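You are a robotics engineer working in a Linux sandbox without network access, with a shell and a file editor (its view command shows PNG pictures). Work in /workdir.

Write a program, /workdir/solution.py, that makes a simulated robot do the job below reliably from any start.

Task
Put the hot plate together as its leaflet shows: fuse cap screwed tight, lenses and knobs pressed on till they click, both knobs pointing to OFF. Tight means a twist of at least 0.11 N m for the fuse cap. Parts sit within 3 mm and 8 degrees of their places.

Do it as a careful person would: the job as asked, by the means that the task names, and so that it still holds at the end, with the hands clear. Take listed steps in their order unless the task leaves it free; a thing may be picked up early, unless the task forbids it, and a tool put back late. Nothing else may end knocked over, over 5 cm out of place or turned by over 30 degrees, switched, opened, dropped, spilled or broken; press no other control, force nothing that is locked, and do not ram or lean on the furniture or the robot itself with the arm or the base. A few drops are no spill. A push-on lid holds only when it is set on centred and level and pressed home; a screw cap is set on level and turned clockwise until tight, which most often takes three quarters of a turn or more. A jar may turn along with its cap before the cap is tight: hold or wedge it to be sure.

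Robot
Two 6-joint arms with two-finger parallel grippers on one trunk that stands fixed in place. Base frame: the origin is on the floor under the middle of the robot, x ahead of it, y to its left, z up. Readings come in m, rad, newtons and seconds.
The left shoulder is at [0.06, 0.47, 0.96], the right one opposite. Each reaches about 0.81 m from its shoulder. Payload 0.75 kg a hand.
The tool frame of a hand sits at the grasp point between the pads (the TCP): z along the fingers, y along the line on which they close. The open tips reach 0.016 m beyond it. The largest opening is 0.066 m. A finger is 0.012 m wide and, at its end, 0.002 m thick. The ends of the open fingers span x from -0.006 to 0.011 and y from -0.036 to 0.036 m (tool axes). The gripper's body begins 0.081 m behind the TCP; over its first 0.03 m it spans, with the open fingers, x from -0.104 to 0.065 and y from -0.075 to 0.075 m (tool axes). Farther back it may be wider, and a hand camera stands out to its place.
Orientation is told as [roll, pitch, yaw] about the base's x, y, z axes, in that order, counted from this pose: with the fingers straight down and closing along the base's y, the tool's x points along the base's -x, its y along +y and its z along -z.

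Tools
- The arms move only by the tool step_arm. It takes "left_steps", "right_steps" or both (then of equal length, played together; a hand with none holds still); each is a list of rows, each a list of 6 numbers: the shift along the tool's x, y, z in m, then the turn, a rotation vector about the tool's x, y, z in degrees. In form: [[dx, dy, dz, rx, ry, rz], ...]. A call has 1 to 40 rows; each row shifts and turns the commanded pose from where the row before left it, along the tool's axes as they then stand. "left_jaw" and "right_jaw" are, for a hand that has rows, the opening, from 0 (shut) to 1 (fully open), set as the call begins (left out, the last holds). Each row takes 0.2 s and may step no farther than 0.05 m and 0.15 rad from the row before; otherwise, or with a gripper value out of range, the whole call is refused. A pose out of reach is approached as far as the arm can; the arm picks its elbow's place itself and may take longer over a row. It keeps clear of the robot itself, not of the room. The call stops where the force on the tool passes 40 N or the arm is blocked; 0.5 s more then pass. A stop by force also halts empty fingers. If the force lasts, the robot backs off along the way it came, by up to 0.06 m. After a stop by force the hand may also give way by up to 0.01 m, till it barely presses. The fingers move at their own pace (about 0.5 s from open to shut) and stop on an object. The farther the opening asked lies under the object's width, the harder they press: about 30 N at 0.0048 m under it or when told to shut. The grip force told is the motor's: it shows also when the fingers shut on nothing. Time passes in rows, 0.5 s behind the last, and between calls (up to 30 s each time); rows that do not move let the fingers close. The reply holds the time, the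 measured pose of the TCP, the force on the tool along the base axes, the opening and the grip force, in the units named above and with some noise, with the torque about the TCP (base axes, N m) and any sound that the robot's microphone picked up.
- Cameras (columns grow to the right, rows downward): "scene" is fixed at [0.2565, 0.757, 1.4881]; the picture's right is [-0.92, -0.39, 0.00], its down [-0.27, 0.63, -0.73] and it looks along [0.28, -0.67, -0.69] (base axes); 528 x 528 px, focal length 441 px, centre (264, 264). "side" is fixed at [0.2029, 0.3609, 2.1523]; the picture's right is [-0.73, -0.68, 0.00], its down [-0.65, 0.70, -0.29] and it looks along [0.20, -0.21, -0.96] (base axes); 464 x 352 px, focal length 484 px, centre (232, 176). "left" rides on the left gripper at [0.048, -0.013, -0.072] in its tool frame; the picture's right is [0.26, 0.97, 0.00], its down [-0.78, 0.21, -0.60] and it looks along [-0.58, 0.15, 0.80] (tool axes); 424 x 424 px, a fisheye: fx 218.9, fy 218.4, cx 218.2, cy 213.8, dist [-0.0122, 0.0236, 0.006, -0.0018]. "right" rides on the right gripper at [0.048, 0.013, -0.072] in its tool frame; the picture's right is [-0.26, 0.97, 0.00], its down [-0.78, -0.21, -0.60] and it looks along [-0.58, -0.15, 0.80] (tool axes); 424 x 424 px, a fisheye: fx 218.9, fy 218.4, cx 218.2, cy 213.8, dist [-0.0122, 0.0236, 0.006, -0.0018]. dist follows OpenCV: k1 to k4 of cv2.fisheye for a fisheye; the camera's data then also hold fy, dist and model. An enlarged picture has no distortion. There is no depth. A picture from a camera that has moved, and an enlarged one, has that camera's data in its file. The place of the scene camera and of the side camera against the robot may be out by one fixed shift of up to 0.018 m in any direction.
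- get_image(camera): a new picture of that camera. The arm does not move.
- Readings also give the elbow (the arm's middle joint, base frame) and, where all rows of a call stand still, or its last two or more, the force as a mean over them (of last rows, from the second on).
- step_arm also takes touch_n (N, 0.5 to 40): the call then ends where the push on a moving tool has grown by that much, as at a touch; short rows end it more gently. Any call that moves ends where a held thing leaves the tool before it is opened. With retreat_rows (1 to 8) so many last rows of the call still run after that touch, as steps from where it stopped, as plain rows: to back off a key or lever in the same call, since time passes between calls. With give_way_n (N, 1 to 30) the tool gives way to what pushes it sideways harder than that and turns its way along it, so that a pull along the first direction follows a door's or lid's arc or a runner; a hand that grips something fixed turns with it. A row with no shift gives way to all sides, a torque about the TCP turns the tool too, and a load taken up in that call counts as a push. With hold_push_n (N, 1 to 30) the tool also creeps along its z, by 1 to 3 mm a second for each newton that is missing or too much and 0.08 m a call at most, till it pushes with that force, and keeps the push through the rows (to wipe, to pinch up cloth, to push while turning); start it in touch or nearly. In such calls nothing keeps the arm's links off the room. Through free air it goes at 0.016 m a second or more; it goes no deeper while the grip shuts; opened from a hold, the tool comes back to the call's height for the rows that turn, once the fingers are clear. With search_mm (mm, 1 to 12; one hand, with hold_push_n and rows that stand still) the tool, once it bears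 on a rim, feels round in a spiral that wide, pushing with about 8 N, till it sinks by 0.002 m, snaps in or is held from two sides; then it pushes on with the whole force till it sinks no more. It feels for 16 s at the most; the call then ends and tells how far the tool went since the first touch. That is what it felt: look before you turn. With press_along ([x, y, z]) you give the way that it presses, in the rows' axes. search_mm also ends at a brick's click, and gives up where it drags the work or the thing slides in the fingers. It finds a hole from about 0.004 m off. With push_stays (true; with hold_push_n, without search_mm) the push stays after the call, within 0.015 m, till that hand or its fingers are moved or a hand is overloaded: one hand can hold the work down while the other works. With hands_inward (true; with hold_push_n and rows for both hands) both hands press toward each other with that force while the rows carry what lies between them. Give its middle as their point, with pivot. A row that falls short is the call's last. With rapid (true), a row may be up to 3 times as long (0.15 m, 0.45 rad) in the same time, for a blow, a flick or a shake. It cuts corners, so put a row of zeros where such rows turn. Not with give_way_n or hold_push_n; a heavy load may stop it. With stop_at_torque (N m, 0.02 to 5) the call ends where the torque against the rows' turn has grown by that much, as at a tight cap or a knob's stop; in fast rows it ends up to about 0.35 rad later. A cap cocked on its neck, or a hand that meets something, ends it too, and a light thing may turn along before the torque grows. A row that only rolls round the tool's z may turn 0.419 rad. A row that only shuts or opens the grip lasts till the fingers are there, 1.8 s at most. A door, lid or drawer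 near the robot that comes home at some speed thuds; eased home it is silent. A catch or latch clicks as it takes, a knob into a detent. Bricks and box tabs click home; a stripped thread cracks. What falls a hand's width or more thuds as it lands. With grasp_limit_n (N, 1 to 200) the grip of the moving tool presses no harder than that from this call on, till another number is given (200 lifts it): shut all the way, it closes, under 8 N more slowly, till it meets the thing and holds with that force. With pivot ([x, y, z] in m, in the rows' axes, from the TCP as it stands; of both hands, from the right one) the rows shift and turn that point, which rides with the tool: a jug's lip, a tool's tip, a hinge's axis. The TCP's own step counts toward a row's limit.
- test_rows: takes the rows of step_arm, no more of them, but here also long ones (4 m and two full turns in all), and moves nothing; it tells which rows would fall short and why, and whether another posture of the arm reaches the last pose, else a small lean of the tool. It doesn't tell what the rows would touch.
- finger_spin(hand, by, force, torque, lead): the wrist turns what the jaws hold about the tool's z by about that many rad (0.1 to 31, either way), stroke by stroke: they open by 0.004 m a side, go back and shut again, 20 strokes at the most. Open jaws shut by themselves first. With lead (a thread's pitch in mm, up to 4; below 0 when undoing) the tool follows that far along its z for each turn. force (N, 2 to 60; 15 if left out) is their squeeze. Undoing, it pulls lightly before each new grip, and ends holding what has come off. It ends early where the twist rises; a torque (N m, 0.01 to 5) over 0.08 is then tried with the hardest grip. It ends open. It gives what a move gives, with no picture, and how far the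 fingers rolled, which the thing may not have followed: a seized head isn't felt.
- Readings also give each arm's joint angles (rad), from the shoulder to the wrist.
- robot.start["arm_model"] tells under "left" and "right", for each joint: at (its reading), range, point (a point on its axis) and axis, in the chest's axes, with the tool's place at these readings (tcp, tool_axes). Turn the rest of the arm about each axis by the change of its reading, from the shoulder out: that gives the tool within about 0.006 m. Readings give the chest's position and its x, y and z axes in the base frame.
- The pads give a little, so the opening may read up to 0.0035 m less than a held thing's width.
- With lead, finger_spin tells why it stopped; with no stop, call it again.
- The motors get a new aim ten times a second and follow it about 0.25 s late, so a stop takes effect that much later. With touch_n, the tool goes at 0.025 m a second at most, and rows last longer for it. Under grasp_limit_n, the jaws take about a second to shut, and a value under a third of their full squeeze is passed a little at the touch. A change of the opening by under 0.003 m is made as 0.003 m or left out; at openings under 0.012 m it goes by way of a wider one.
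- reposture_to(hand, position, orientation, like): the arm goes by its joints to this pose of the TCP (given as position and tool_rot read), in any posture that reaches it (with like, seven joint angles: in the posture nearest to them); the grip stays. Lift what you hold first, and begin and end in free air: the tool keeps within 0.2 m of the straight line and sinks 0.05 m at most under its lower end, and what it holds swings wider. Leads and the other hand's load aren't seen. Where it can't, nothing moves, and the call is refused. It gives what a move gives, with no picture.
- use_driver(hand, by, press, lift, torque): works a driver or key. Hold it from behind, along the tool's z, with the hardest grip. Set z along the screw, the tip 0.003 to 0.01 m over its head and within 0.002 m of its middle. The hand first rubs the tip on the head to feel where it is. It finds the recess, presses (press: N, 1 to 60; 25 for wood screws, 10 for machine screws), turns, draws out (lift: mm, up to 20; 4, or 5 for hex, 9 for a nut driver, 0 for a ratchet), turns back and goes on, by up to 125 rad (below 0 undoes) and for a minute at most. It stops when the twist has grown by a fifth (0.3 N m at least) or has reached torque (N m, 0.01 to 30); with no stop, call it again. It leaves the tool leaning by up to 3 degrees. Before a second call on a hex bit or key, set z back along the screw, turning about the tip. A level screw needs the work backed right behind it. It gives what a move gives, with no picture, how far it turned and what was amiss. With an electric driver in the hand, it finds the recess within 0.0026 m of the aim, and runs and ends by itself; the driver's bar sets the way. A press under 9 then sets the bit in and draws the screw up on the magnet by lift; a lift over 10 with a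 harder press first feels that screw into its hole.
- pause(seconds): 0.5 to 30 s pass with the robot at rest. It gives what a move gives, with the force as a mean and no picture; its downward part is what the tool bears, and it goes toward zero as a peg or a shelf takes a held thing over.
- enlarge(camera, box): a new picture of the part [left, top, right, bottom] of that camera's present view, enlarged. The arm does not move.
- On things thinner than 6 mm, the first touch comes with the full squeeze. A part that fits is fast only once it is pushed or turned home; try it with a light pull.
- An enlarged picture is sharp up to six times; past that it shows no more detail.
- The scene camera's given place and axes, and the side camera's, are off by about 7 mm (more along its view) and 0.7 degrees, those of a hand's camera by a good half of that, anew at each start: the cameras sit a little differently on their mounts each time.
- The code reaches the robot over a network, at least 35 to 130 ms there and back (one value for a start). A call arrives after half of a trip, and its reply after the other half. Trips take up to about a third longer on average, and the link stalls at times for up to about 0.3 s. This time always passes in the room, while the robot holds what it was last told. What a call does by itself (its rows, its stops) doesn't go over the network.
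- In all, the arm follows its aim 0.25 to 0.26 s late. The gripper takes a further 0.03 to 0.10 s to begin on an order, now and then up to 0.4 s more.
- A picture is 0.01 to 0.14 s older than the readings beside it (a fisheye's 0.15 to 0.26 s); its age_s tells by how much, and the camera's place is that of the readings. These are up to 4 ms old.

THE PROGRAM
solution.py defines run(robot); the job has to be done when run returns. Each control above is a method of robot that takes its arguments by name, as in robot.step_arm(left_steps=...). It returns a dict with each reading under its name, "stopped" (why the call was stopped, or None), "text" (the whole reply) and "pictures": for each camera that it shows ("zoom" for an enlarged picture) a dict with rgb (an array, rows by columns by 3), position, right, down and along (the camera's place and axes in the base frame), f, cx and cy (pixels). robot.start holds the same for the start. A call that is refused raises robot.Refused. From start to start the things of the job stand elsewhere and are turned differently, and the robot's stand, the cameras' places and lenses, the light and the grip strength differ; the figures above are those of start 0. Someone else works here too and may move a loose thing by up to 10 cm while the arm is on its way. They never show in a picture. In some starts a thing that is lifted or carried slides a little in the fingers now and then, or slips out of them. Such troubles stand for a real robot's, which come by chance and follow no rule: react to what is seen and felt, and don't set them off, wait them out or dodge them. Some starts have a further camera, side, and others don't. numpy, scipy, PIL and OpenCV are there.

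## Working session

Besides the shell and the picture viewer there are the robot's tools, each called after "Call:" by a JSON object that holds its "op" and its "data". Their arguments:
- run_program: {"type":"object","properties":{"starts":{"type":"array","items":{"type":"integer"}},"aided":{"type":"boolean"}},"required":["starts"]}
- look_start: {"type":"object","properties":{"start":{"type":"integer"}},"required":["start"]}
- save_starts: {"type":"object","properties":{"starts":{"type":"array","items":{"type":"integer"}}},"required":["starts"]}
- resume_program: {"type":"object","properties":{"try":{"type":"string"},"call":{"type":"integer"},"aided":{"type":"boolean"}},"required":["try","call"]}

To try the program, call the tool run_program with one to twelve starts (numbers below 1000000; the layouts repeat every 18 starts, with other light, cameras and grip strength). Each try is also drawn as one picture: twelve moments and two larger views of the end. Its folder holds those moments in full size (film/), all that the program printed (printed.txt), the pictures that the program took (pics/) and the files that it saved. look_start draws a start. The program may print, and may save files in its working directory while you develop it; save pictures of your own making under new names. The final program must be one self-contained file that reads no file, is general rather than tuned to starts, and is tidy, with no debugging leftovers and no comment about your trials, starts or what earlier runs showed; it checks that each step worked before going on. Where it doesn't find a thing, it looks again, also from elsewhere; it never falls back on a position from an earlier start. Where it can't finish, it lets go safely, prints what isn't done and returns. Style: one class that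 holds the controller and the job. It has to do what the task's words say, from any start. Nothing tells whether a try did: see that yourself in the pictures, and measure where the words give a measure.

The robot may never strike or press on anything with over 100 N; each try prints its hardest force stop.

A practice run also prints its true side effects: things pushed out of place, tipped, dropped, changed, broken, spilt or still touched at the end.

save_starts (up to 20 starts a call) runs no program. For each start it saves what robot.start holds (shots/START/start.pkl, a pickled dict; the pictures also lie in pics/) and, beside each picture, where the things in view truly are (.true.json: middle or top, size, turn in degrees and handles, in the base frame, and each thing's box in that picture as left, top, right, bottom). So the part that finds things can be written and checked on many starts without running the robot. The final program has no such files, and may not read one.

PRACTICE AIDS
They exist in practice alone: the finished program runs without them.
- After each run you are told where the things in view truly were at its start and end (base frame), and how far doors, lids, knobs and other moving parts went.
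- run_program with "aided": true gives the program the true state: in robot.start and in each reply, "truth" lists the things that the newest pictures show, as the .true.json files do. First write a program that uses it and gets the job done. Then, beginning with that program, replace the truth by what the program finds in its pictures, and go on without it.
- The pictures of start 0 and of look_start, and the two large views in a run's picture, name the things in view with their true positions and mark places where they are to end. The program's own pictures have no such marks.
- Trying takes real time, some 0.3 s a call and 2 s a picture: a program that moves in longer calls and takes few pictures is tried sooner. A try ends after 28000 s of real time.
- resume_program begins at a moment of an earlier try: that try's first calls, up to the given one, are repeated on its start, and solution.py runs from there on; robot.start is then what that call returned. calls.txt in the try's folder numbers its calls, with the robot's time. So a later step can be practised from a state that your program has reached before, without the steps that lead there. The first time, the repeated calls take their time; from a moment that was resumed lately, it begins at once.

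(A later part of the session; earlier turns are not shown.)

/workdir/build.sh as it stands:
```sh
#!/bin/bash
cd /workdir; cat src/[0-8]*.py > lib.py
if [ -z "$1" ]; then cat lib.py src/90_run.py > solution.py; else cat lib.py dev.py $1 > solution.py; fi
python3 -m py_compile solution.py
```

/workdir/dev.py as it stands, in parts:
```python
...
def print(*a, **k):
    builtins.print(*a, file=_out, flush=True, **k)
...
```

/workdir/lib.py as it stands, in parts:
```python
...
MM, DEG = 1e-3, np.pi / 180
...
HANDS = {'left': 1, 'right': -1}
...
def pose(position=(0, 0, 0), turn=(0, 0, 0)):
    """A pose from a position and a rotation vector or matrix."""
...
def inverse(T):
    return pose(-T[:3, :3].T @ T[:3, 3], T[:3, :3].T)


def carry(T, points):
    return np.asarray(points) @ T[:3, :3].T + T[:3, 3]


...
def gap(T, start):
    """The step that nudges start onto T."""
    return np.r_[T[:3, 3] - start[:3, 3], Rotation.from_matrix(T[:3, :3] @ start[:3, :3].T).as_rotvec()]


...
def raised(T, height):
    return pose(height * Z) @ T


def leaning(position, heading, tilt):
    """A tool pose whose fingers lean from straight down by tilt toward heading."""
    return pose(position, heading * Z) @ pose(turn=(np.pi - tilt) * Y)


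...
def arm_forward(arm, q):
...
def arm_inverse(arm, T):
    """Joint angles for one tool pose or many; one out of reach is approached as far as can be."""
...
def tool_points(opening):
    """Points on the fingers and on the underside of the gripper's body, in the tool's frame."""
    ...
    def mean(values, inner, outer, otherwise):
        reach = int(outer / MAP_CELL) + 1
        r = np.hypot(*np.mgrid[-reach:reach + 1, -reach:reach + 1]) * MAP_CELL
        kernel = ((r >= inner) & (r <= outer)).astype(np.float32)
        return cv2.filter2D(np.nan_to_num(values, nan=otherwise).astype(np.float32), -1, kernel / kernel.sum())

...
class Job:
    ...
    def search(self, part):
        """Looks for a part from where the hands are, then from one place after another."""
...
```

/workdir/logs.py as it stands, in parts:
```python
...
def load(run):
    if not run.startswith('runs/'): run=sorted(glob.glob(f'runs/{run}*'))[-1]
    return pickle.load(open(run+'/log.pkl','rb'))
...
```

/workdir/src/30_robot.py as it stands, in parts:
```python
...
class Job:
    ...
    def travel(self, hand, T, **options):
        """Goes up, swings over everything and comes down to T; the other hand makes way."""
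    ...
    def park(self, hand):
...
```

```bash
cd /workdir && cat src/60_job.py src/90_run.py; cat dev.py full.py
```

```text
    # ---------------------------------------------------------------- the job

    def check_seat(self, hand, part, seat):
        """Looks at a part that ought to be at its seat."""
        self.set_opening(hand, max(self.opening(hand), part.shape.width + 14 * MM))
        view = self.close_look(hand, part, 8 * MM)
        starts = self.plate() @ np.array([part.T, pose(seat[:3, 3], seat[:3, :3] if part.shape.large else part.T[:3, :3])])
        fit = max((self.fit_part(view, part.shape, T, spread_of(T, pose(T[:3, 3]), 1.5, (2, 2, 3))) for T in starts),
                  key=lambda fit: fit.merit)
        self.note(part, fit)
        if fit.share < .4 or part.shape.kind == 'knob' and fit.pointer is None or not self.at_seat(part, seat):
            self.check_place(hand, part)

    def at_seat(self, part, seat):
        miss = gap(part.T, seat)
        return (np.linalg.norm(miss[:2]) < 2.6 * MM and -8 * MM < miss[2] < 3 * MM and part.T[2, 2] > np.cos(6 * DEG)
                and (part.shape.kind != 'element' or abs(miss[5]) < 6 * DEG))

    def next_action(self, part, seat, entry):
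        """Does the next thing that a part needs, and looks at the outcome. Tells whether it needed nothing."""
        kind = part.shape.kind
        fast = part.tight or kind in ('lens', 'knob') and self.snapped()
        if not part.merit:
            self.search(part)
        if not (self.at_seat(part, seat) or fast and np.linalg.norm(gap(part.T, seat)[:3]) < 12 * MM):
            self.sounds, part.turned, part.tight = [], 0., False
            hop = self.next_hop(part, seat)
            self.move(hop, entry if hop.final else 0.)
            if not hop.final:
                return False
            hand = hop.hand
        elif kind in ('lens', 'knob') and not fast:
            hand = self.press_home(part, seat)
        elif kind == 'cap' and not part.tight and part.turned < MOST_TURN:
            hand = self.screw_tight(part, seat)
        elif kind == 'cap' and not part.tight and part.T[2, 3] > seat[2, 3] - 2 * MM:
            raise Failure('the fuse cap turns without drawing down')
        elif kind == 'knob' and abs(np.arctan2(part.T[1, 0], part.T[0, 0])) > 4 * DEG:
            hand = self.turn_to_off(part, seat)
        else:
            return True
        self.check_seat(hand, part, seat)
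        return False

    def back_off(self):
        """Brings the hands out of whatever went wrong, and sets down what they hold."""
        for hand, arm in self.arms.items():
            if not arm.parked:
                if arm.held and self.snapped():
                    self.let_go(hand)
                self.lift(hand, 25 * MM)
            if arm.held:
                self.put_aside(hand)

    def mount(self, name, seat, entry):
        part = max((part for part in self.parts if part.name == name and not part.done),
                   key=lambda part: (part.merit > 0, part.T[1, 3]))
        self.sounds, reason, troubled = [], 'it took too many tries', False
        for _ in range(16):
            try:
                if troubled:
                    self.back_off()
                troubled, part.done = False, self.next_action(part, seat, entry)
            except Setback as setback:
                troubled, reason = True, setback
                print(f'{name}: {setback}')
            if part.done:
                return
        raise Failure(f'{name}: {reason}')

    def withdraw(self):
        """Sets down what the hands hold and takes them clear of the work."""
        for hand, arm in self.arms.items():
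            for action in (self.back_off, lambda: self.park(hand)):
                try:
                    if not arm.parked:
                        action()
                except (Setback, self.robot.Refused) as setback:
                    print(f'{hand} hand: {setback}')

    def run(self):
        try:
            self.survey()
            for name, place, entry in STEPS:
                self.mount(name, pose(place), entry)
            print('The hot plate is put together.')
        except (Setback, Failure, self.robot.Refused) as reason:
            print(f'Stopped ({reason}). Not done:', ', '.join(part.name for part in self.parts if not part.done))
        self.withdraw()


def run(robot):
    Job(robot).run()


# ---- dev hooks
import pickle, time
np.set_printoptions(precision=3, suppress=True, linewidth=200)
LOG = []
def _wrap():
    om = Job.match_plate
    def match_plate(self, view, *a):
        m = om(self, view, *a)
        if m.agree > getattr(view, 'match', [-1])[0]: view.match = (m.agree, m.seen, np.round(m.step[:3] / MM, 1).tolist(), np.round(m.step[3:] / DEG, 2).tolist())
        return m
    Job.match_plate = match_plate
    omv = globals()['make_view']
    def mv(p):
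        v = omv(p); v.raw = p; return v
    globals()['make_view'] = mv
    op = Job.picture
    def picture(self, hand, *a, **k):
        v = op(self, hand, *a, **k)
        e = dict(view=v, hand=hand, opening=self.opening(hand), tag=getattr(self, 'tag', ''), clock=self.reading['clock'],
                 q={h: a.q.copy() for h, a in self.arms.items()}, state=self.state.copy(), cov=self.cov.astype(np.float32), mounted=[p.name for p in self.parts if p.done], parts=[(p.name,p.T.copy(),p.merit,p.done) for p in self.parts], truth=self.reading.get('truth'))
        v.index = len(LOG); LOG.append(e)
        return v
    Job.picture = picture
    ol = Job.look
    def look(self, hand, *a, **k):
        v = ol(self, hand, *a, **k); LOG[-1].update(after=self.state.copy(), tools={h: self.tool(h) for h in HANDS}, plate=self.plate())
        if getattr(self, 'verbose', 0): print('look', v.index, hand, v.match)
        return v
    Job.look = look
_wrap()
def save_log(job):
    out = []
    for e in LOG:
        e = dict(e); v = e.pop('view'); e['raw'] = dict(v.raw); e['raw']['rgb'] = cv2.imencode('.png', v.raw['rgb'])[1]; e['T'] = v.T; e['match'] = getattr(v, 'match', None)
        e['hidden'] = np.packbits(v.hidden > 0); out.append(e)
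    pickle.dump(dict(log=out, calls=CALLS, start=dict(job.robot.start), state=job.state, cov=job.cov), open('log.pkl', 'wb'))
import builtins, traceback
_out = open('out.txt', 'w')
def print(*a, **k):
    builtins.print(*a, file=_out, flush=True, **k)
def run(robot):
    j = Job(robot)
    try: body(j)
    except Exception:
        print(traceback.format_exc()); builtins.print('CRASH', traceback.format_exc()[-300:])
    finally: save_log(j)
TRUTH = {}
def _truth():
    ot = Job.take_reading
    def take_reading(self, reply):
        ot(self, reply); note_truth(reply)
    Job.take_reading = take_reading
_truth()
def note_truth(reply):
    t = reply.get('truth')
    if t:
        t = t['things'] if isinstance(t, dict) else t
        for n in {x['name'] for x in t}:
            new = [x for x in t if x['name'] == n]
            if len(new) >= len(TRUTH.get(n, [])): TRUTH[n] = new
def truth(j, name, k=0, fresh=False):
    """(foot position in the filter's frame, yaw, tilt)"""
    if fresh: note_truth(j.robot.get_image(camera='scene'))
    if not TRUTH: note_truth(j.robot.start)
    P = TRUTH['hot plate'][0]; x = sorted(TRUTH[name], key=lambda x: -x['centre'][1])[k]
    o = np.array([P['centre'][0], P['centre'][1], .812])
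    return carry(j.plate(), np.array([x['centre'][0], x['centre'][1], x['foot_top_z'][0]]) - o), (x['yaw'] + 90) * DEG + j.state[3], x['tilt'], x
def bearing(j, h, p): d = np.asarray(p) - j.arms[h].shoulder; return np.arctan2(d[1], d[0])
def survey(j, hands=tuple(HANDS), full=True):
    note_truth(j.robot.start)
    for h in hands:
        s = HANDS[h]
        j.travel(h, leaning([.40, .14 * s, 1.05], -25 * DEG * s, 15 * DEG), rest=1); j.tag = 'first'
        if h == hands[0]: print('plate', j.find_plate(j.picture(h)), j.state[:4])
        else: j.look(h)
        j.tag = 'survey'; P = j.plate()
        for x, y, z, hd, tl in ((-.2, .1, .13, 5, 15), (-.2, .3, .16, 0, 15), (-.06, .3, .16, -20, 25), (-.1, .16, .12, -80, 20)):
            j.travel(h, P @ leaning([x, y * s, z], hd * DEG * s, tl * DEG), rest=1); j.look(h)
        j.travel(h, P @ leaning([-.09, .05 * s, .045], -45 * s * DEG, 25 * DEG), rest=1, opening=.033); j.look(h); j.tag = 'tips'
        a = j.arms[h]; b = j.state[a.seat].copy(); print(h, 'fingers', j.match_fingers(h), b * 1e3, j.state[a.seat] * 1e3)
    j.tag = ''
NAMES = {'large chrome bowl': 'large bowl', 'small chrome bowl': 'small bowl', 'large heating element': 'large element', 'small heating element': 'small element', 'cartridge fuse': 'fuse', 'fuse cap': 'fuse cap', 'red lamp lens': 'red lens', 'green lamp lens': 'green lens', 'control knob': 'knob'}
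def true_parts(j):
    P = TRUTH['hot plate'][0]['centre']; o = np.array([P[0] - .0012, P[1], .812]); parts = []
    for n, xs in TRUTH.items():
        if n in NAMES:
            for x in xs:
                s = j.shapes[NAMES[n]]; R = pose(turn=(x['yaw'] + 90) * DEG * Z) @ pose(turn=(x['tilt'] if x['tilt'] > 60 else 0) * DEG * X)
                c = (s.hull.max(0) + s.hull.min(0)) / 2 if s.kind != 'element' else np.array([.0167, 0, .018])
                parts.append(Record(name=NAMES[n], shape=s, T=pose(np.array(x['centre']) - o) @ R @ pose(-c), done=False, true=x))
    return parts
def say_truth(j, name):
    note_truth(j.robot.get_image(camera='scene'))
    P = TRUTH['hot plate'][0]['centre']; o = np.array([P[0] - .0012, P[1], .812])
    for n, xs in TRUTH.items():
        if NAMES.get(n) == name:
            for x in [x for x in xs if x['foot_top_z'][1] > .8] or xs: print('   TRUE', name, ((np.array(x['centre']) - o) * 1e3).round(1), 'foot', round((x['foot_top_z'][0] - .812) * 1e3, 1), 'top', round((x['foot_top_z'][1] - .812) * 1e3, 1), 'yaw', x['yaw'] + 90, 'tilt', x['tilt'], {k: v for k, v in x.items() if k not in ('name', 'centre', 'size', 'yaw', 'tilt', 'foot_top_z', 'box')})
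def mm(g): return np.r_[g[:3] / MM, g[3:] / DEG].round(1)
def _fits():
    def mark(self, view, shape, f, T=None):
        if hasattr(view, 'index'):
            e = LOG[view.index]; name = [n for n, s in self.shapes.items() if s is shape][0]
            if f.merit >= e.get('best', -9): e['best'] = f.merit; e['marks'] = [(project(view, part_edges(shape, f.T, view)[0]), (0, 255, 0) if f.sure else (255, 0, 255))]; e['note'] = f'{name} {f.share:.2f}'
            e.setdefault('fits', []).append(dict(name=name, start=T, T=f.T, tool=self.tool(view.hand), plate=self.plate(), held=self.arms[view.hand].held is not None))
            return name
    of, ob = Job.fit_part, Job.best_fit
    def fit_part(self, view, shape, T, prior):
        f = of(self, view, shape, T, prior)
        if not getattr(self, 'inbest', 0):
            mark(self, view, shape, f, T)
            if getattr(self, 'fitverbose', 0): print(f'    fit #{view.index} {f.share:.2f}', *mm(gap(f.T, T)))
            self.lastfits = getattr(self, 'lastfits', [])[-20:] + [(view.index, f)]
        return f
    def best_fit(self, view, shape, middle, expected=None):
        self.inbest = 1; f = ob(self, view, shape, middle, expected); self.inbest = 0; name = mark(self, view, shape, f, expected); T = inverse(self.plate()) @ f.T
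        if f.sure or expected is not None: print(f'    best #{view.index} {name} {f.sure} s{f.share:.2f} m{f.merit:.2f}', (T[:3, 3] / MM).round(0), 'tilt %.0f' % (np.arccos(np.clip(T[2, 2], -1, 1)) / DEG), *(mm(gap(f.T, expected))[:3] if expected is not None else []))
        return f
    Job.fit_part, Job.best_fit = fit_part, best_fit
_fits()
def _steps():
    def wrap_(name, before=None, after=None):
        o = getattr(Job, name)
        def f(self, *a, **k):
            if before: before(self, *a)
            r = o(self, *a, **k)
            if after: after(self, r, *a)
            return r
        setattr(Job, name, f)
    def start(j, name, seat, entry): j.tag = name; print('=====', name, 't', round(j.reading['clock']), 'call', len(CALLS))
    def end(j, r, name, seat, entry):
        if TRUTH: say_truth(j, name)
    tilt = lambda T: round(np.arccos(min(1, -T[2, 2])) / DEG)
    wrap_('mount', start, end)
    wrap_('next_hop', None, lambda j, h, *a: print('  hop', h.hand, f'cost {h.cost:.1f}', 'final' if h.final else (h.goal[:3, 3] / MM).round(), 'tilt', tilt(h.part.T @ h.grasp), '>', tilt(h.goal @ h.grasp)))
    def bestshare(j): k = j.lastfits[-1][0]; return f'#{k} s{max((f for i, f in j.lastfits if i == k), key=lambda f: f.merit).share:.2f}'
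    def grip_after(j, r, h, *a):
        part = j.arms[h].held; g = gap(inverse(j.plate()) @ j.place_of(part), inverse(j.plate()) @ j.p1); print('  grip', bestshare(j), *mm(g))
    wrap_('check_grip', lambda j, h, *a: setattr(j, 'p1', j.place_of(j.arms[h].held)), grip_after)
    wrap_('take', None, lambda j, r, h: print('  taken', bestshare(j), round(j.opening(h.hand) / MM, 1), j.reading[h.hand + '_finger_force']))
    wrap_('lower', None, lambda j, r, h, goal, grip, e: print('  lowered', *mm(gap(j.tool(h) @ grip, goal))[:3], 'F', j.reading[h + '_contact_force'][2]))
    wrap_('press', lambda j, h, p, *a: setattr(j, 'p0', (len(CALLS), carry(j.tool(h), p))), lambda j, r, h, p, *a: print('  pressed', j.snapped(), 'n', len(CALLS) - j.p0[0], 'drift', ((carry(j.tool(h), p) - j.p0[1]) / MM).round(1), 'F', j.reading[h + '_contact_force'][2], j.sounds))
    wrap_('stroke', None, lambda j, r, h, part, poses, s, *a: print(f' |{s:.0f}N', *[f'{t * 100:.0f}' for t in r], end=''))
    wrap_('check_seat', None, lambda j, r, h, part, seat: print('  seat', bestshare(j), *mm(gap(part.T, seat)), j.sounds))
    wrap_('work_in', lambda j, *a: setattr(j, 'p0', len(CALLS)), lambda j, r, h, goal: print('  worked in', len(CALLS) - j.p0, *mm(gap(j.place_of(j.arms[h].held), j.plate() @ goal))))
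    wrap_('find_plate', None, lambda j, r, v: print('  find_plate', v.index, r))
    wrap_('settle', lambda j, *a: setattr(j, 's0', len(CALLS)), lambda j, r, *a: len(CALLS) - j.s0 > 5 and print('    slow settle', len(CALLS) - j.s0, 'call', len(CALLS)))
    wrap_('match_fingers', None, lambda j, r, h: print('  fingers', h, r))
    wrap_('search', lambda j, p: print('  search', p.name))
    wrap_('look', None, lambda j, v, *a: v.match[0] > .65 * v.match[1] or v.match[1] < 45 or print(f'    unanchored #{v.index}', v.match[:2]))
    wrap_('survey', None, lambda j, r: print('surveyed', *[f'{p.name} {(p.T[:3, 3] / MM).round().astype(int).tolist()} m{p.merit:.1f};' for p in j.parts]))
    op = Job.play
    def play(self, hand, *a, **k):
        r = op(self, hand, *a, **k)
        if not r: print('    STOP call', len(CALLS), self.reading['stopped'], [k for k in self.reading if 'reach' in k])
        return r
    Job.play = play
_steps()
CALLS = []; LIMIT = [1100, 900]
def _calls():
    ot = Job.take_reading
    def take_reading(self, reply):
        ot(self, reply)
        if len(CALLS) > LIMIT[0] or time.process_time() > LIMIT[1]: raise RuntimeError('dev limit')
        CALLS.append(dict(tag=getattr(self, 'tag', ''), reply={k: v for k, v in reply.items() if k not in ('pictures', 'truth')}, **{h: (a.aim.copy(), a.q.copy()) for h, a in self.arms.items()}))
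    Job.take_reading = take_reading
_calls()
def body(j): j.run()
```

```bash
cd /workdir && grep -l test_rows *.py | head; cat o.sh; cat b.py | head -40; ./o.sh 025_start53 | tail -60
```

```text
#!/bin/bash
# o.sh run [from-pattern]
sed -n "/${2:-=====}/,\$p" runs/$1*/out.txt | sed 's/   */ /g; s/ {}$//' | cut -c1-150
# brief log: b.py run  -> one line per step, full text only for troubled steps
import sys,glob,re
for run in sorted(glob.glob(f'runs/{sys.argv[1]}*')):
    t=open(run+'/out.txt').read(); blocks=re.split(r'(?m)^(?======)',t); print('#####',run, 'unfound:',re.findall(r'(\w+ ?\w*) \[[^\]]*\] m0\.0',blocks[0]), 'Traceback' in blocks[0] and blocks[0][-600:] or '')
    for b in blocks[1:]:
        L=[re.sub(r' +',' ',l).replace(' {}','') for l in b.strip().split('\n')]
        bad=[l for l in L if re.match(r'[a-zS][\w ]*[:(]',l) or 'STOP' in l or 'Traceback' in l]
        n=lambda w: sum(l.startswith(' '+w) for l in L)
        if (bad or n('hop')>1 or n('lowered')>2 or n('seat')>2) and len(sys.argv)<3 or len(sys.argv)>2 and sys.argv[2] in L[0]:
            out=[]; 
            for l in L:
                if not out or l!=out[-1]: out.append(l)
            print('\n'.join(l[:130] for l in out[:45]))
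        else:
            print(L[0][6:], 'hops',n('hop'),'low',n('lowered'),'slow',n('slow'),'|',*[l[l.index('final'):] for l in L if 'final' in l][-1:], *re.findall(r'\|\d+N[-\d ]+',b), *[l for l in L if 'pressed' in l and 'False' in l], *bad[:3], L[-1] if 'TRUE' not in L[-1] else '')
===== green lens t 650 call 306
 hop right cost 0.0 final tilt 0 > 0
 best #108 green lens True s0.95 m2.48 [-213. -4. -60.] tilt 0 -0.2 2.7 -0.3
 taken #109 s0.92 14.4 30.9
 grip #111 s0.97 1.3 0.3 -2.8 0.1 0.1 -0.1
 grip #113 s0.94 0.0 0.1 0.0 -0.2 -0.0 -0.0
 lowered 0.7 0.7 1.3 F 9.8
 pressed True n 6 drift [-0.2 -0.6 -1.1] F 19.3 ['snap']
 seat #115 s0.94 0.3 0.2 0.5 -0.1 0.1 -21.0 ['snap']
 TRUE green lens [-98.8 -37. 8. ] foot 0.0 top 16.0 yaw 128.0 tilt 0
===== red lens t 696 call 340
 hop right cost 6.1 final tilt 60 > 30
 STOP call 341 None ['right hand out of reach, approached as far as the arm can']
red lens: the arm was stopped on its way
 hop right cost 6.3 final tilt 60 > 30
 STOP call 343 None ['right hand out of reach, approached as far as the arm can']
red lens: the arm was stopped on its way
 hop right cost 7.1 final tilt 60 > 30
 STOP call 345 None ['right hand out of reach, approached as far as the arm can']
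red lens: the arm was stopped on its way
 hop right cost 7.3 final tilt 60 > 30
 STOP call 347 None ['right hand out of reach, approached as far as the arm can']
red lens: the arm was stopped on its way
 hop right cost 8.1 final tilt 60 > 30
 STOP call 349 None ['right hand out of reach, approached as far as the arm can']
red lens: the arm was stopped on its way
 hop right cost 8.3 final tilt 60 > 30
 STOP call 351 None ['right hand out of reach, approached as far as the arm can']
red lens: the arm was stopped on its way
 hop left cost 8.7 [-180. -20. -60.] tilt 60 > 30
 STOP call 354 None ['left hand out of reach, approached as far as the arm can']
red lens: the arm was stopped on its way
 hop right cost 9.1 final tilt 60 > 30
 STOP call 357 None ['right hand out of reach, approached as far as the arm can']
red lens: the arm was stopped on its way
 hop right cost 9.3 final tilt 60 > 30
 STOP call 359 None ['right hand out of reach, approached as far as the arm can']
red lens: the arm was stopped on its way
 hop left cost 9.4 [-180. 60. -60.] tilt 60 > 30
 STOP call 362 None ['left hand out of reach, approached as far as the arm can']
red lens: the arm was stopped on its way
 hop left cost 9.7 [-180. -20. -60.] tilt 60 > 30
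 STOP call 364 None ['left hand out of reach, approached as far as the arm can']
red lens: the arm was stopped on its way
 hop right cost 10.1 final tilt 60 > 30
 STOP call 367 None ['right hand out of reach, approached as far as the arm can']
red lens: the arm was stopped on its way
 hop right cost 10.3 final tilt 60 > 30
 STOP call 369 None ['right hand out of reach, approached as far as the arm can']
red lens: the arm was stopped on its way
 hop left cost 10.4 [-180. 60. -60.] tilt 60 > 30
 STOP call 372 None ['left hand out of reach, approached as far as the arm can']
red lens: the arm was stopped on its way
 hop left cost 10.7 [-180. -20. -60.] tilt 60 > 30
 STOP call 374 None ['left hand out of reach, approached as far as the arm can']
red lens: the arm was stopped on its way
 hop right cost 11.1 final tilt 60 > 30
 STOP call 377 None ['right hand out of reach, approached as far as the arm can']
red lens: the arm was stopped on its way
Stopped (red lens: the arm was stopped on its way). Not done: red lens, knob, knob
```

```bash
cd /workdir && cat t22.py; cat logs.py; cat edit.py
```

```text
from logs import *
import time
d=load('023_start53'); e=d['log'][-1]; j=fake_job(d,e)
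part=[p for p in j.parts if p.name=='red lens' and not p.done][0]
seat=pose(STEPS[8][1]); tilt=lambda T: round(np.arccos(min(1,-T[2,2]))/DEG)
def plan(part,seat):
  for k in range(4):
    t=time.time(); h=j.next_hop(part,seat)
    print(h.hand,round(h.cost,1),h.final,(h.goal[:3,3]*1e3).round(),h.goal[:3,2].round(1),tilt(part.T@h.grasp),tilt(h.goal@h.grasp),(part.T@h.grasp)[:3,2].round(2),(h.goal@h.grasp)[:3,2].round(2),round(time.time()-t,1))
    part.T=h.goal
    if h.final: break
plan(part,seat)
part.T=pose([-.237,-.121,-.056],np.pi*X); plan(part,seat)
import pickle, glob, sys
from lib import *
from PIL import Image
np.set_printoptions(precision=3, suppress=True, linewidth=200)
def load(run):
    if not run.startswith('runs/'): run=sorted(glob.glob(f'runs/{run}*'))[-1]
    return pickle.load(open(run+'/log.pkl','rb'))
def view_of(e):
    raw=dict(e['raw']); raw['rgb']=cv2.imdecode(raw['rgb'],1); v=make_view(raw); v.raw=raw; v.read=v.T; v.T=e['T']; v.hand=e['hand']
    n=raw['rgb'].shape[0]; v.hidden=np.unpackbits(e['hidden'])[:n*n].reshape(n,n).astype(np.float32); return v
def tile(ims,cols,out='tmp/a.png',size=None):
    if size: ims=[cv2.resize(i,(size,int(size*i.shape[0]/i.shape[1])),interpolation=cv2.INTER_AREA if size<i.shape[1] else cv2.INTER_CUBIC) for i in ims]
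    h=max(i.shape[0] for i in ims); w=max(i.shape[1] for i in ims); M=np.zeros((h*((len(ims)+cols-1)//cols),w*cols,3),np.uint8)
    for k,i in enumerate(ims): M[k//cols*h:k//cols*h+i.shape[0],k%cols*w:k%cols*w+i.shape[1]]=np.clip(i,0,255)
    Image.fromarray(M).save(out)
def label(im,t):
    im=np.ascontiguousarray(np.clip(im,0,255).astype(np.uint8)); cv2.putText(im,str(t),(3,14),0,.45,(0,0,0),3); cv2.putText(im,str(t),(3,14),0,.45,(255,255,0),1); return im
def fake_job(d,e=None):
    j=Job(Record(start=d['start']))
    if e is None: j.state,j.cov=d['state'].copy(),d['cov'].copy()
    else:
        j.state,j.cov=e['state'].copy(),e['cov'].astype(float); j.reading=dict(j.reading); j.reading[e['hand']+'_grip_width']=e['opening']
        for h in HANDS: j.arms[h].q=e['q'][h]
        for p,(n,T,m,dn) in zip(j.parts,e.get('parts',[])): p.T,p.merit,p.done=T,m,dn
    return j
def sub(f,a,b):
    f='/workdir/'+f; s=open(f).read(); assert s.count(a)==1,(f,s.count(a),a); open(f,'w').write(s.replace(a,b))
def between(f,a,b,new):
    f='/workdir/'+f; s=open(f).read(); i=s.index(a); k=s.index(b,i+1) if b else len(s); open(f,'w').write(s[:i]+new+s[k:])
```

```bash
cd /workdir && cat > e14.py <<'EOF'
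def body(j):
    rng = np.random.default_rng(1); out = []
    for h in HANDS: j.park(h)
    for h in HANDS:
        j.travel(h, leaning([.36, .1 * HANDS[h], 1.06], 0, 0), rest=1); arm = j.arms[h]
        n = 0
        while n < 220:
            T = leaning([rng.uniform(.22, .40), rng.uniform(-.35, .35), 1.0], rng.uniform(-130, 130) * DEG, rng.uniform(0, 63) * DEG) @ pose(turn=(rng.choice([0, np.pi]) + rng.normal(0, .4)) * Z)
            qs = np.array([arm_inverse(arm, raised(T, -k * .01)) for k in range(26)])
            q = qs[-3]
            if not (q[2] - arm.crank > .45 and q[2] < 2.6 and abs(q[3]) < 1.7 and q[4] > .22 and np.all((q > arm.limits[:, 0] + .1) & (q < arm.limits[:, 1] - .1))): continue
            n += 1
            P = [arm_forward(arm, arm.aim), T] + [raised(T, -k * .01) for k in range(1, 26)]
            rows = [(gap(inverse(a) @ b, np.eye(4)) / [1, 1, 1, DEG, DEG, DEG]).tolist() for a, b in zip(P, P[1:])]
            try: r = j.robot.test_rows(**{h + '_steps': rows})
            except j.robot.Refused as e: r = dict(text='REFUSED ' + str(e))
            out.append((h, T, {k: v for k, v in r.items() if k != 'pictures'}))
            if n < 6: print(h, T[:3, 3], T[:3, 2], r)
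    pickle.dump(out, open('probe.pkl', 'wb'))
EOF
./build.sh e14.py
```

```text
(no output)
```

Call:
{"op": "run_program", "data": {"starts": [53]}}

```text
start 53: the program ran to its end; ended at 62 s after 445 calls; force stops 0; side effects: none; picture: runs/026_start53/film.png
truly, at the start (base frame, m): large chrome bowl middle [0.38, 0.27, 0.768], turned -90.0 degrees; large heating element middle [0.558, 0.27, 0.77], turned -90.0 degrees; small chrome bowl middle [0.38, -0.36, 0.768], turned -90.0 degrees; small heating element middle [0.55, -0.375, 0.77], turned 117.0 degrees; cartridge fuse middle [0.327, -0.025, 0.776], turned -90.0 degrees; control knob middle [0.329, 0.15, 0.763], turned -65.0 degrees; control knob middle [0.311, -0.245, 0.763], turned 127.0 degrees; red lamp lens middle [0.286, -0.014, 0.748], turned 0.0 degrees; red lamp lens middle [0.3, 0.019, 0.76], turned 167.0 degrees; green lamp lens middle [0.297, -0.05, 0.76], turned 57.0 degrees; fuse cap middle [0.302, -0.189, 0.764], turned 76.0 degrees; hot plate middle [0.512, -0.045, 0.788], turned -90.0 degrees; hot plate parts board middle [0.475, -0.045, 0.755], turned -90.0 degrees
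truly, at the end (base frame, m): large chrome bowl middle [0.38, 0.27, 0.768], turned -90.0 degrees; large heating element middle [0.558, 0.27, 0.77], turned -90.0 degrees; small chrome bowl middle [0.38, -0.36, 0.768], turned -90.0 degrees; small heating element middle [0.55, -0.375, 0.77], turned 117.0 degrees; cartridge fuse middle [0.327, -0.025, 0.776], turned -90.0 degrees; control knob middle [0.329, 0.15, 0.763], turned -65.0 degrees; control knob middle [0.311, -0.245, 0.763], turned 127.0 degrees; red lamp lens middle [0.286, -0.014, 0.748], turned 0.0 degrees; red lamp lens middle [0.3, 0.019, 0.76], turned 167.0 degrees; green lamp lens middle [0.297, -0.05, 0.76], turned 57.0 degrees; fuse cap middle [0.302, -0.189, 0.764], turned 76.0 degrees; folded teal t-shirt middle [0.485, 0.485, 0.771], turned -89.0 degrees; hot plate middle [0.512, -0.045, 0.788], turned -90.0 degrees; folded teal t-shirt middle [0.495, 0.489, 0.75], turned -91.0 degrees; hot plate parts board middle [0.475, -0.045, 0.755], turned -90.0 degrees
```

```bash
cd /workdir && cut -c1-1200 runs/026_start53/out.txt | head -30
```

```text
left [0.36  0.079 1.   ] [-0.014  0.041 -0.999] {'stopped': None, 'text': 'every row is in reach', 'every row is in reach': '', 'pictures': {}}
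left [0.231 0.099 1.   ] [-0.018  0.606 -0.795] {'stopped': None, 'text': "left hand would fall short: row 21, 22, 23, 24, 25, 26 (row 21: the arm would meet the robot's body; short by 0.008 m and 0.0 rad; no clear posture reaches the last pose from here; it does with the tool turned by [-0.017, 0.209, 0.157] rad about the base axes)", 'left hand would fall short': "row 21, 22, 23, 24, 25, 26 (row 21: the arm would meet the robot's body; short by 0.008 m and 0.0 rad; no clear posture reaches the last pose from here; it does with the tool turned by [-0.017, 0.209, 0.157] rad about the base axes)", 'pictures': {}}
left [0.371 0.007 1.   ] [ 0.736  0.036 -0.676] {'stopped': None, 'text': 'every row is in reach', 'every row is in reach': '', 'pictures': {}}
left [0.221 0.102 1.   ] [ 0.431  0.668 -0.607] {'stopped': None, 'text': "left hand would fall short: row 19, 20, 21, 22, 23, 24, 25, 26 (row 19: the arm would meet the robot's body; short by 0.009 m and 0.0 rad; no clear posture reaches the last pose from here)", 'left hand would fall short': "row 19, 20, 21, 22, 23, 24, 25, 26 (row 19: the arm would meet the robot's body; short by 0.009 m and 0.0 rad; no clear posture reaches the last pose from here)", 'pictures': {}}
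left [0.385 0.229 1.   ] [-0.118  0.653 -0.748] {'stopped': None, 'text': 'every row is in reach', 'every row is in reach': '', 'pictures': {}}
right [ 0.276 -0.331  1.   ] [-0.094 -0.342 -0.935] {'stopped': None, 'text': 'every row is in reach', 'every row is in reach': '', 'pictures': {}}
right [ 0.369 -0.323  1.   ] [-0.16  -0.865 -0.475] {'stopped': None, 'text': 'every row is in reach', 'every row is in reach': '', 'pictures': {}}
right [ 0.24  -0.347  1.   ] [-0.143 -0.81  -0.569] {'stopped': None, 'text': 'every row is in reach', 'every row is in reach': '', 'pictures': {}}
right [ 0.389 -0.102  1.   ] [-0.311  0.764 -0.565] {'stopped': None, 'text': 'every row is in reach', 'every row is in reach': '', 'pictures': {}}
right [ 0.385 -0.092  1.   ] [ 0.154  0.048 -0.987] {'stopped': None, 'text': 'every row is in reach', 'every row is in reach': '', 'pictures': {}}
```

```bash
cd /workdir && cat > t29.py <<'EOF'
from logs import *
import re, collections
out=pickle.load(open('runs/026_start53/probe.pkl','rb'))
why=collections.Counter(); D=[]
for h,T,r in out:
    t=r['text']; m=re.search(r'\(row (\d+): ([^;]*); short by ([\d.]+) m',t)
    why[m.group(2) if m else t[:40]]+=1
    if m and 'body' in m.group(2):
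        k=int(m.group(1)); z=1.0-(k-1)*.01+float(m.group(3)); D.append((h,T,z,k))
    elif not m: D.append((h,T,None,0))
print(why)
for h,T,z,k in sorted([d for d in D if d[2]],key=lambda d:-d[2]):
    T=raised(T,z-1); w=carry(T,[0,0,-.2]); print(h[0],k,T[:3,3],'tilt %.0f'%(np.arccos(-T[2,2])/DEG),'head %.0f'%(np.arctan2(T[1,2],T[0,2])/DEG),'xup %.2f'%T[2,0],'wrist',w)
pickle.dump(D,open('tmp/probe.pkl','wb'))
EOF
python3 t29.py
```

```text
Counter({'every row is in reach': 286, "the arm would meet the robot's body": 81, 'joint 6 at its end (1 is at the shoulder)': 46, 'joint 5 at its end (1 is at the shoulder)': 16, 'the arm is stretched': 11})
r 14 [ 0.248 -0.211  0.874] tilt 60 head 3 xup 0.81 wrist [ 0.075 -0.219  0.975]
r 15 [ 0.249 -0.015  0.868] tilt 59 head -19 xup 0.85 wrist [0.087 0.041 0.972]
l 15 [0.322 0.211 0.864] tilt 58 head 7 xup 0.79 wrist [0.153 0.192 0.969]
r 16 [ 0.276 -0.182  0.862] tilt 56 head -47 xup 0.80 wrist [ 0.162 -0.061  0.973]
l 17 [0.263 0.137 0.849] tilt 51 head 27 xup 0.72 wrist [0.124 0.067 0.974]
l 17 [0.245 0.231 0.846] tilt 61 head 61 xup 0.76 wrist [0.159 0.079 0.943]
l 17 [0.265 0.021 0.846] tilt 62 head -5 xup -0.82 wrist [0.089 0.035 0.939]
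r 17 [ 0.256 -0.038  0.846] tilt 50 head -27 xup 0.76 wrist [0.119 0.03  0.975]
r 18 [ 0.277 -0.21   0.842] tilt 47 head -7 xup 0.71 wrist [ 0.132 -0.192  0.979]
r 18 [ 0.27  -0.026  0.842] tilt 48 head -14 xup 0.72 wrist [0.124 0.011 0.975]
r 18 [ 0.251 -0.068  0.834] tilt 44 head -36 xup 0.69 wrist [0.138 0.015 0.977]
l 19 [0.227 0.117 0.832] tilt 42 head 41 xup -0.66 wrist [0.126 0.029 0.98 ]
r 19 [ 0.255 -0.035  0.832] tilt 54 head 7 xup -0.81 wrist [ 0.095 -0.054  0.95 ]
r 19 [0.243 0.162 0.83 ] tilt 56 head 35 xup -0.82 wrist [0.108 0.067 0.943]
l 19 [0.221 0.102 0.829] tilt 53 head 57 xup -0.79 wrist [ 0.135 -0.032  0.95 ]
r 19 [ 0.257 -0.094  0.826] tilt 51 head -40 xup -0.75 wrist [0.138 0.006 0.951]
l 19 [ 0.27  -0.056  0.824] tilt 50 head -7 xup -0.76 wrist [ 0.117 -0.037  0.951]
r 20 [ 0.289 -0.065  0.823] tilt 62 head -18 xup -0.83 wrist [ 0.12  -0.011  0.916]
r 20 [ 0.274 -0.323  0.822] tilt 39 head -53 xup 0.63 wrist [ 0.197 -0.222  0.977]
r 20 [ 0.278 -0.203  0.819] tilt 43 head -63 xup 0.66 wrist [ 0.215 -0.082  0.966]
r 20 [ 0.239 -0.304  0.819] tilt 38 head -44 xup 0.58 wrist [ 0.151 -0.22   0.977]
r 20 [ 0.221 -0.289  0.818] tilt 2 head 91 xup 0.03 wrist [ 0.222 -0.296  1.018]
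l 20 [0.228 0.096 0.815] tilt 11 head 61 xup 0.18 wrist [0.209 0.061 1.011]
r 20 [ 0.224 -0.17   0.815] tilt 1 head -107 xup 0.02 wrist [ 0.225 -0.167  1.015]
r 20 [0.245 0.185 0.814] tilt 43 head 66 xup -0.40 wrist [0.189 0.06  0.96 ]
l 21 [ 0.225 -0.037  0.812] tilt 30 head -33 xup -0.50 wrist [0.141 0.018 0.985]
r 21 [ 0.22  -0.02   0.811] tilt 39 head 40 xup -0.61 wrist [ 0.125 -0.101  0.967]
l 21 [0.231 0.073 0.81 ] tilt 13 head -65 xup 0.22 wrist [0.211 0.115 1.004]
l 21 [0.229 0.156 0.809] tilt 15 head 32 xup -0.26 wrist [0.184 0.128 1.002]
l 21 [0.231 0.099 0.808] tilt 37 head 92 xup 0.61 wrist [ 0.235 -0.022  0.967]
r 21 [ 0.256 -0.153  0.807] tilt 36 head -9 xup -0.58 wrist [ 0.139 -0.135  0.968]
r 21 [ 0.24  -0.345  0.806] tilt 32 head -76 xup -0.52 wrist [ 0.215 -0.243  0.976]
l 21 [ 0.244 -0.012  0.805] tilt 34 head -37 xup -0.56 wrist [0.154 0.056 0.97 ]
l 21 [0.229 0.068 0.805] tilt 29 head 19 xup -0.48 wrist [0.138 0.037 0.98 ]
l 22 [0.258 0.243 0.802] tilt 36 head 66 xup 0.41 wrist [0.209 0.135 0.963]
r 22 [ 0.274 -0.022  0.801] tilt 39 head -15 xup -0.60 wrist [0.154 0.011 0.957]
r 22 [ 0.32  -0.198  0.801] tilt 33 head -2 xup 0.53 wrist [ 0.212 -0.193  0.969]
l 22 [ 0.251 -0.003  0.8  ] tilt 37 head 42 xup -0.53 wrist [ 0.162 -0.083  0.96 ]
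r 22 [0.248 0.005 0.8  ] tilt 36 head -39 xup -0.56 wrist [0.157 0.081 0.961]
l 22 [0.246 0.253 0.799] tilt 17 head -18 xup 0.13 wrist [0.19  0.271 0.99 ]
l 22 [ 0.223 -0.004  0.797] tilt 18 head 123 xup 0.30 wrist [ 0.256 -0.057  0.987]
l 22 [0.249 0.137 0.794] tilt 40 head 85 xup 0.62 wrist [0.237 0.009 0.947]
r 22 [ 0.244 -0.142  0.794] tilt 28 head -31 xup 0.45 wrist [ 0.164 -0.095  0.971]
l 23 [ 0.273 -0.021  0.793] tilt 29 head 25 xup 0.47 wrist [ 0.185 -0.061  0.968]
l 23 [0.24  0.312 0.791] tilt 4 head 45 xup -0.06 wrist [0.23  0.302 0.991]
r 23 [0.242 0.044 0.79 ] tilt 30 head 64 xup -0.48 wrist [ 0.197 -0.046  0.963]
l 23 [0.225 0.015 0.789] tilt 8 head 66 xup 0.12 wrist [ 0.213 -0.011  0.987]
l 23 [ 0.259 -0.167  0.788] tilt 35 head -46 xup -0.54 wrist [ 0.18  -0.086  0.953]
l 23 [ 0.332 -0.045  0.787] tilt 63 head -11 xup -0.85 wrist [ 0.157 -0.012  0.879]
l 23 [0.245 0.175 0.784] tilt 12 head 53 xup 0.20 wrist [0.221 0.143 0.98 ]
r 23 [ 0.305 -0.189  0.784] tilt 28 head -33 xup 0.47 wrist [ 0.226 -0.138  0.961]
r 24 [ 0.255 -0.185  0.783] tilt 18 head -20 xup 0.21 wrist [ 0.196 -0.163  0.973]
l 24 [0.263 0.326 0.781] tilt 29 head 44 xup -0.48 wrist [0.192 0.258 0.955]
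l 24 [0.244 0.004 0.78 ] tilt 19 head 74 xup 0.31 wrist [ 0.226 -0.057  0.97 ]
l 24 [0.232 0.07  0.78 ] tilt 21 head -13 xup -0.35 wrist [0.161 0.086 0.966]
l 24 [ 0.293 -0.011  0.779] tilt 55 head -7 xup -0.78 wrist [0.131 0.011 0.894]
r 24 [ 0.254 -0.224  0.779] tilt 21 head -5 xup 0.32 wrist [ 0.184 -0.218  0.966]
l 24 [0.254 0.322 0.778] tilt 29 head 79 xup 0.37 wrist [0.236 0.226 0.953]
r 24 [0.225 0.024 0.775] tilt 29 head 120 xup 0.48 wrist [ 0.272 -0.059  0.95 ]
r 24 [0.283 0.061 0.774] tilt 53 head 18 xup -0.59 wrist [0.131 0.011 0.894]
r 24 [ 0.229 -0.285  0.774] tilt 42 head -109 xup 0.64 wrist [ 0.273 -0.158  0.922]
l 25 [0.247 0.092 0.77 ] tilt 21 head -76 xup -0.36 wrist [0.23  0.162 0.957]
r 25 [ 0.319 -0.055  0.769] tilt 23 head -8 xup 0.39 wrist [ 0.241 -0.043  0.953]
l 25 [ 0.244 -0.056  0.767] tilt 17 head -52 xup -0.21 wrist [ 0.208 -0.009  0.958]
l 25 [0.23  0.222 0.766] tilt 15 head 17 xup 0.25 wrist [0.18  0.206 0.959]
r 25 [ 0.247 -0.272  0.764] tilt 7 head 57 xup -0.12 wrist [ 0.233 -0.293  0.962]
r 25 [ 0.257 -0.066  0.764] tilt 24 head -56 xup -0.41 wrist [0.211 0.003 0.946]
r 26 [ 0.248 -0.095  0.763] tilt 8 head 58 xup 0.13 wrist [ 0.233 -0.119  0.961]
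l 26 [0.248 0.008 0.762] tilt 15 head -70 xup -0.25 wrist [0.231 0.057 0.955]
r 26 [ 0.319 -0.304  0.762] tilt 60 head -40 xup -0.86 wrist [ 0.186 -0.192  0.861]
l 26 [0.243 0.214 0.761] tilt 11 head 86 xup 0.19 wrist [0.24  0.176 0.957]
r 26 [ 0.235 -0.226  0.761] tilt 7 head 35 xup -0.12 wrist [ 0.215 -0.24   0.959]
l 26 [0.276 0.145 0.76 ] tilt 34 head 31 xup -0.55 wrist [0.181 0.089 0.927]
r 26 [ 0.268 -0.115  0.76 ] tilt 38 head -41 xup -0.61 wrist [ 0.175 -0.034  0.917]
l 26 [0.246 0.067 0.759] tilt 12 head 83 xup 0.21 wrist [0.24  0.025 0.954]
l 26 [0.244 0.29  0.759] tilt 28 head 63 xup -0.41 wrist [0.202 0.208 0.936]
r 26 [ 0.238 -0.066  0.759] tilt 6 head -78 xup -0.11 wrist [ 0.234 -0.044  0.958]
r 26 [0.282 0.101 0.759] tilt 49 head 16 xup -0.71 wrist [0.138 0.061 0.891]
r 26 [ 0.24  -0.108  0.756] tilt 2 head -90 xup -0.03 wrist [ 0.24  -0.103  0.956]
l 26 [0.29  0.332 0.754] tilt 44 head 33 xup -0.69 wrist [0.174 0.258 0.899]
r 26 [ 0.234 -0.227  0.754] tilt 23 head -115 xup 0.33 wrist [ 0.268 -0.155  0.938]
```

```bash
cd /workdir && cat > t30.py <<'EOF'
from logs import *
D=pickle.load(open('tmp/probe.pkl','rb'))
fing,body=tool_points(.066)
def thresh(T,P,xb,zb):
    p=carry(T,P); m=p[:,0]<xb
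    return 1-(p[m,2].min()-zb) if m.any() else 0
res=[]
for name,extra in (('none',[]),('A',[(x,y,z) for x in (-60,65) for y in (-40,40) for z in (-140,-170)]),('B',[(x,y,z) for x in (-104,65) for y in (-75,0,75) for z in (-140,)]),
   ('C',[(x,y,z) for x in (-40,40) for y in (-40,40) for z in (-140,-170,-200,-230)]),('D',[(x,y,z) for x in (-50,65) for y in (-30,30) for z in (-130,-150)]+[(x,y,z) for x in (-40,40) for y in (-40,40) for z in (-170,-200,-230)])):
  P=np.vstack([fing,body]+([np.array(extra)*MM] if extra else []))
  for xb in np.arange(.19,.26,.005):
    for zb in np.arange(.79,.86,.005):
        e=np.array([thresh(T,P,xb,zb)-z for h,T,z,k in D if z]); f=np.array([thresh(T,P,xb,zb) for h,T,z,k in D if not z])
        res.append((name,round(xb,3),round(zb,3),(e<-.003).sum(),round(np.mean(np.maximum(e,0)),4),(f>.755).sum(),round(e.min(),3)))
for name in ('none','A','B','C','D'):
  for n in (0,2,5):
    r=[r for r in res if r[0]==name and r[3]<=n]
    if r: print(min(r,key=lambda r:r[5]+r[4]*1000))
EOF
python3 t30.py
```

```text
('none', np.float64(0.2), np.float64(0.82), np.int64(0), np.float64(0.0291), np.int64(71), np.float64(-0.001))
('none', np.float64(0.19), np.float64(0.82), np.int64(1), np.float64(0.0236), np.int64(45), np.float64(-0.787))
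('none', np.float64(0.19), np.float64(0.815), np.int64(5), np.float64(0.019), np.int64(40), np.float64(-0.787))
('A', np.float64(0.19), np.float64(0.82), np.int64(0), np.float64(0.024), np.int64(51), np.float64(-0.001))
('A', np.float64(0.19), np.float64(0.82), np.int64(0), np.float64(0.024), np.int64(51), np.float64(-0.001))
('A', np.float64(0.19), np.float64(0.815), np.int64(4), np.float64(0.0194), np.int64(44), np.float64(-0.006))
('B', np.float64(0.19), np.float64(0.82), np.int64(0), np.float64(0.0242), np.int64(55), np.float64(-0.001))
('B', np.float64(0.19), np.float64(0.82), np.int64(0), np.float64(0.0242), np.int64(55), np.float64(-0.001))
('B', np.float64(0.19), np.float64(0.815), np.int64(4), np.float64(0.0195), np.int64(49), np.float64(-0.006))
('C', np.float64(0.19), np.float64(0.82), np.int64(0), np.float64(0.0236), np.int64(47), np.float64(-0.001))
('C', np.float64(0.19), np.float64(0.82), np.int64(0), np.float64(0.0236), np.int64(47), np.float64(-0.001))
('C', np.float64(0.19), np.float64(0.815), np.int64(5), np.float64(0.019), np.int64(41), np.float64(-0.006))
('D', np.float64(0.19), np.float64(0.82), np.int64(0), np.float64(0.0241), np.int64(49), np.float64(-0.001))
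('D', np.float64(0.19), np.float64(0.82), np.int64(0), np.float64(0.0241), np.int64(49), np.float64(-0.001))
('D', np.float64(0.19), np.float64(0.815), np.int64(4), np.float64(0.0194), np.int64(42), np.float64(-0.006))
```

```bash
cd /workdir && cat > t30.py <<'EOF'
from logs import *
from scipy.optimize import differential_evolution
D=pickle.load(open('tmp/probe.pkl','rb'))
Ts=np.array([raised(T,(z if z else .752)-1) for h,T,z,k in D]); hit=np.array([z is not None for h,T,z,k in D])
def room(p):
    xb,zb=p[:2]
    S=np.array([[.004,.035,.01,0],[.004,-.035,.01,0],[p[2],p[3],p[4],0],[p[2],-p[3],p[4],0],[p[5],p[6],p[7],0],[p[5],-p[6],p[7],0],[p[8],p[9],p[10],0],[p[8],-p[9],p[10],0],[p[11],0,p[12],p[13]]])
    P=S[:,:3]@np.swapaxes(Ts[:,:3,:3],1,2)+Ts[:,None,:3,3]
    dx,dz=P[...,0]-xb,P[...,2]-zb
    d=np.hypot(np.maximum(dx,0),np.maximum(dz,0))+np.minimum(np.maximum(dx,dz),0)-S[:,3]
    return d.min(1)-p[14]
def cost(p):
    d=room(p); return np.sum(abs(d[hit])**1.5)+np.sum(np.maximum(-d[~hit],0)**1.5)
r=differential_evolution(cost,[(.15,.24),(.74,.84),(-.12,-.05),(0,.08),(-.16,-.06),(.03,.1),(0,.08),(-.16,-.05),(-.06,.06),(.03,.08),(-.16,-.06),(-.04,.04),(-.25,-.1),(0,.07),(0,.04)],maxiter=400,seed=0,popsize=10,tol=1e-5)
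print(r.x,r.fun); d=room(r.x); print(np.sort(d[hit]).round(3)); print(np.sort(d[~hit])[:20].round(3))
EOF
time python3 t30.py
```

```text
[ 0.171  0.84  -0.085  0.011 -0.121  0.033  0.024 -0.095  0.002  0.052 -0.06   0.002 -0.181  0.009  0.02 ] 0.01450726160350532
[-0.008 -0.006 -0.006 -0.006 -0.005 -0.005 -0.005 -0.005 -0.004 -0.004 -0.004 -0.004 -0.004 -0.004 -0.003 -0.003 -0.003 -0.003 -0.003 -0.002 -0.002 -0.002 -0.002 -0.002 -0.002 -0.002 -0.002 -0.002
 -0.001 -0.001 -0.001 -0.001 -0.001 -0.001 -0.    -0.    -0.    -0.    -0.    -0.     0.     0.     0.     0.     0.     0.     0.001  0.001  0.001  0.001  0.001  0.001  0.001  0.001  0.002  0.002
  0.002  0.002  0.002  0.002  0.002  0.002  0.002  0.003  0.003  0.003  0.003  0.003  0.003  0.003  0.004  0.004  0.004  0.004  0.004  0.005  0.005  0.007  0.007  0.01   0.012]
[-0.001 -0.     0.     0.001  0.001  0.001  0.001  0.004  0.004  0.005  0.006  0.007  0.007  0.008  0.01   0.011  0.011  0.013  0.013  0.014]
real	0m11.328s
user	0m11.437s
sys	0m0.048s
```

```bash
cd /workdir && sed -i 's/(.15,.24),(.74,.84)/(.13,.22),(.78,.92)/; s/maxiter=400,seed=0/maxiter=900,seed=int(sys.argv[1])/' t30.py && (python3 t30.py 1 & python3 t30.py 2; wait)
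```

```text
[ 0.172  0.84  -0.085  0.011 -0.12   0.033  0.022 -0.095  0.002  0.052 -0.06  -0.006 -0.171  0.019  0.019] 0.014505287822572651
[-0.006 -0.006 -0.006 -0.005 -0.005 -0.005 -0.005 -0.004 -0.004 -0.004 -0.004 -0.004 -0.004 -0.003 -0.003 -0.003 -0.003 -0.003 -0.003 -0.002 -0.002 -0.002 -0.002 -0.002 -0.002 -0.002 -0.002 -0.002
 -0.002 -0.001 -0.001 -0.001 -0.001 -0.001 -0.001 -0.001 -0.    -0.    -0.    -0.    -0.     0.     0.     0.     0.     0.001  0.001  0.001  0.001  0.001  0.001  0.001  0.001  0.002  0.002  0.002
  0.002  0.002  0.002  0.002  0.002  0.003  0.003  0.003  0.003  0.003  0.003  0.003  0.003  0.004  0.004  0.004  0.004  0.005  0.005  0.005  0.006  0.006  0.008  0.009  0.012]
[-0.001 -0.    -0.     0.     0.001  0.002  0.002  0.004  0.004  0.005  0.006  0.007  0.007  0.009  0.009  0.012  0.012  0.013  0.014  0.015]
[ 0.171  0.84  -0.085  0.011 -0.121  0.033  0.024 -0.095  0.002  0.052 -0.06  -0.005 -0.179  0.014  0.02 ] 0.014507221280540312
[-0.007 -0.006 -0.006 -0.006 -0.005 -0.005 -0.005 -0.005 -0.004 -0.004 -0.004 -0.004 -0.004 -0.004 -0.003 -0.003 -0.003 -0.003 -0.003 -0.002 -0.002 -0.002 -0.002 -0.002 -0.002 -0.002 -0.002 -0.002
 -0.001 -0.001 -0.001 -0.001 -0.001 -0.001 -0.    -0.    -0.    -0.    -0.    -0.     0.     0.     0.     0.     0.     0.     0.001  0.001  0.001  0.001  0.001  0.001  0.001  0.001  0.002  0.002
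  0.002  0.002  0.002  0.002  0.002  0.002  0.002  0.003  0.003  0.003  0.003  0.003  0.003  0.003  0.004  0.004  0.004  0.004  0.004  0.005  0.005  0.007  0.007  0.01   0.012]
[-0.001 -0.     0.     0.001  0.001  0.001  0.001  0.004  0.004  0.005  0.006  0.007  0.007  0.008  0.01   0.01   0.011  0.013  0.013  0.014]
```

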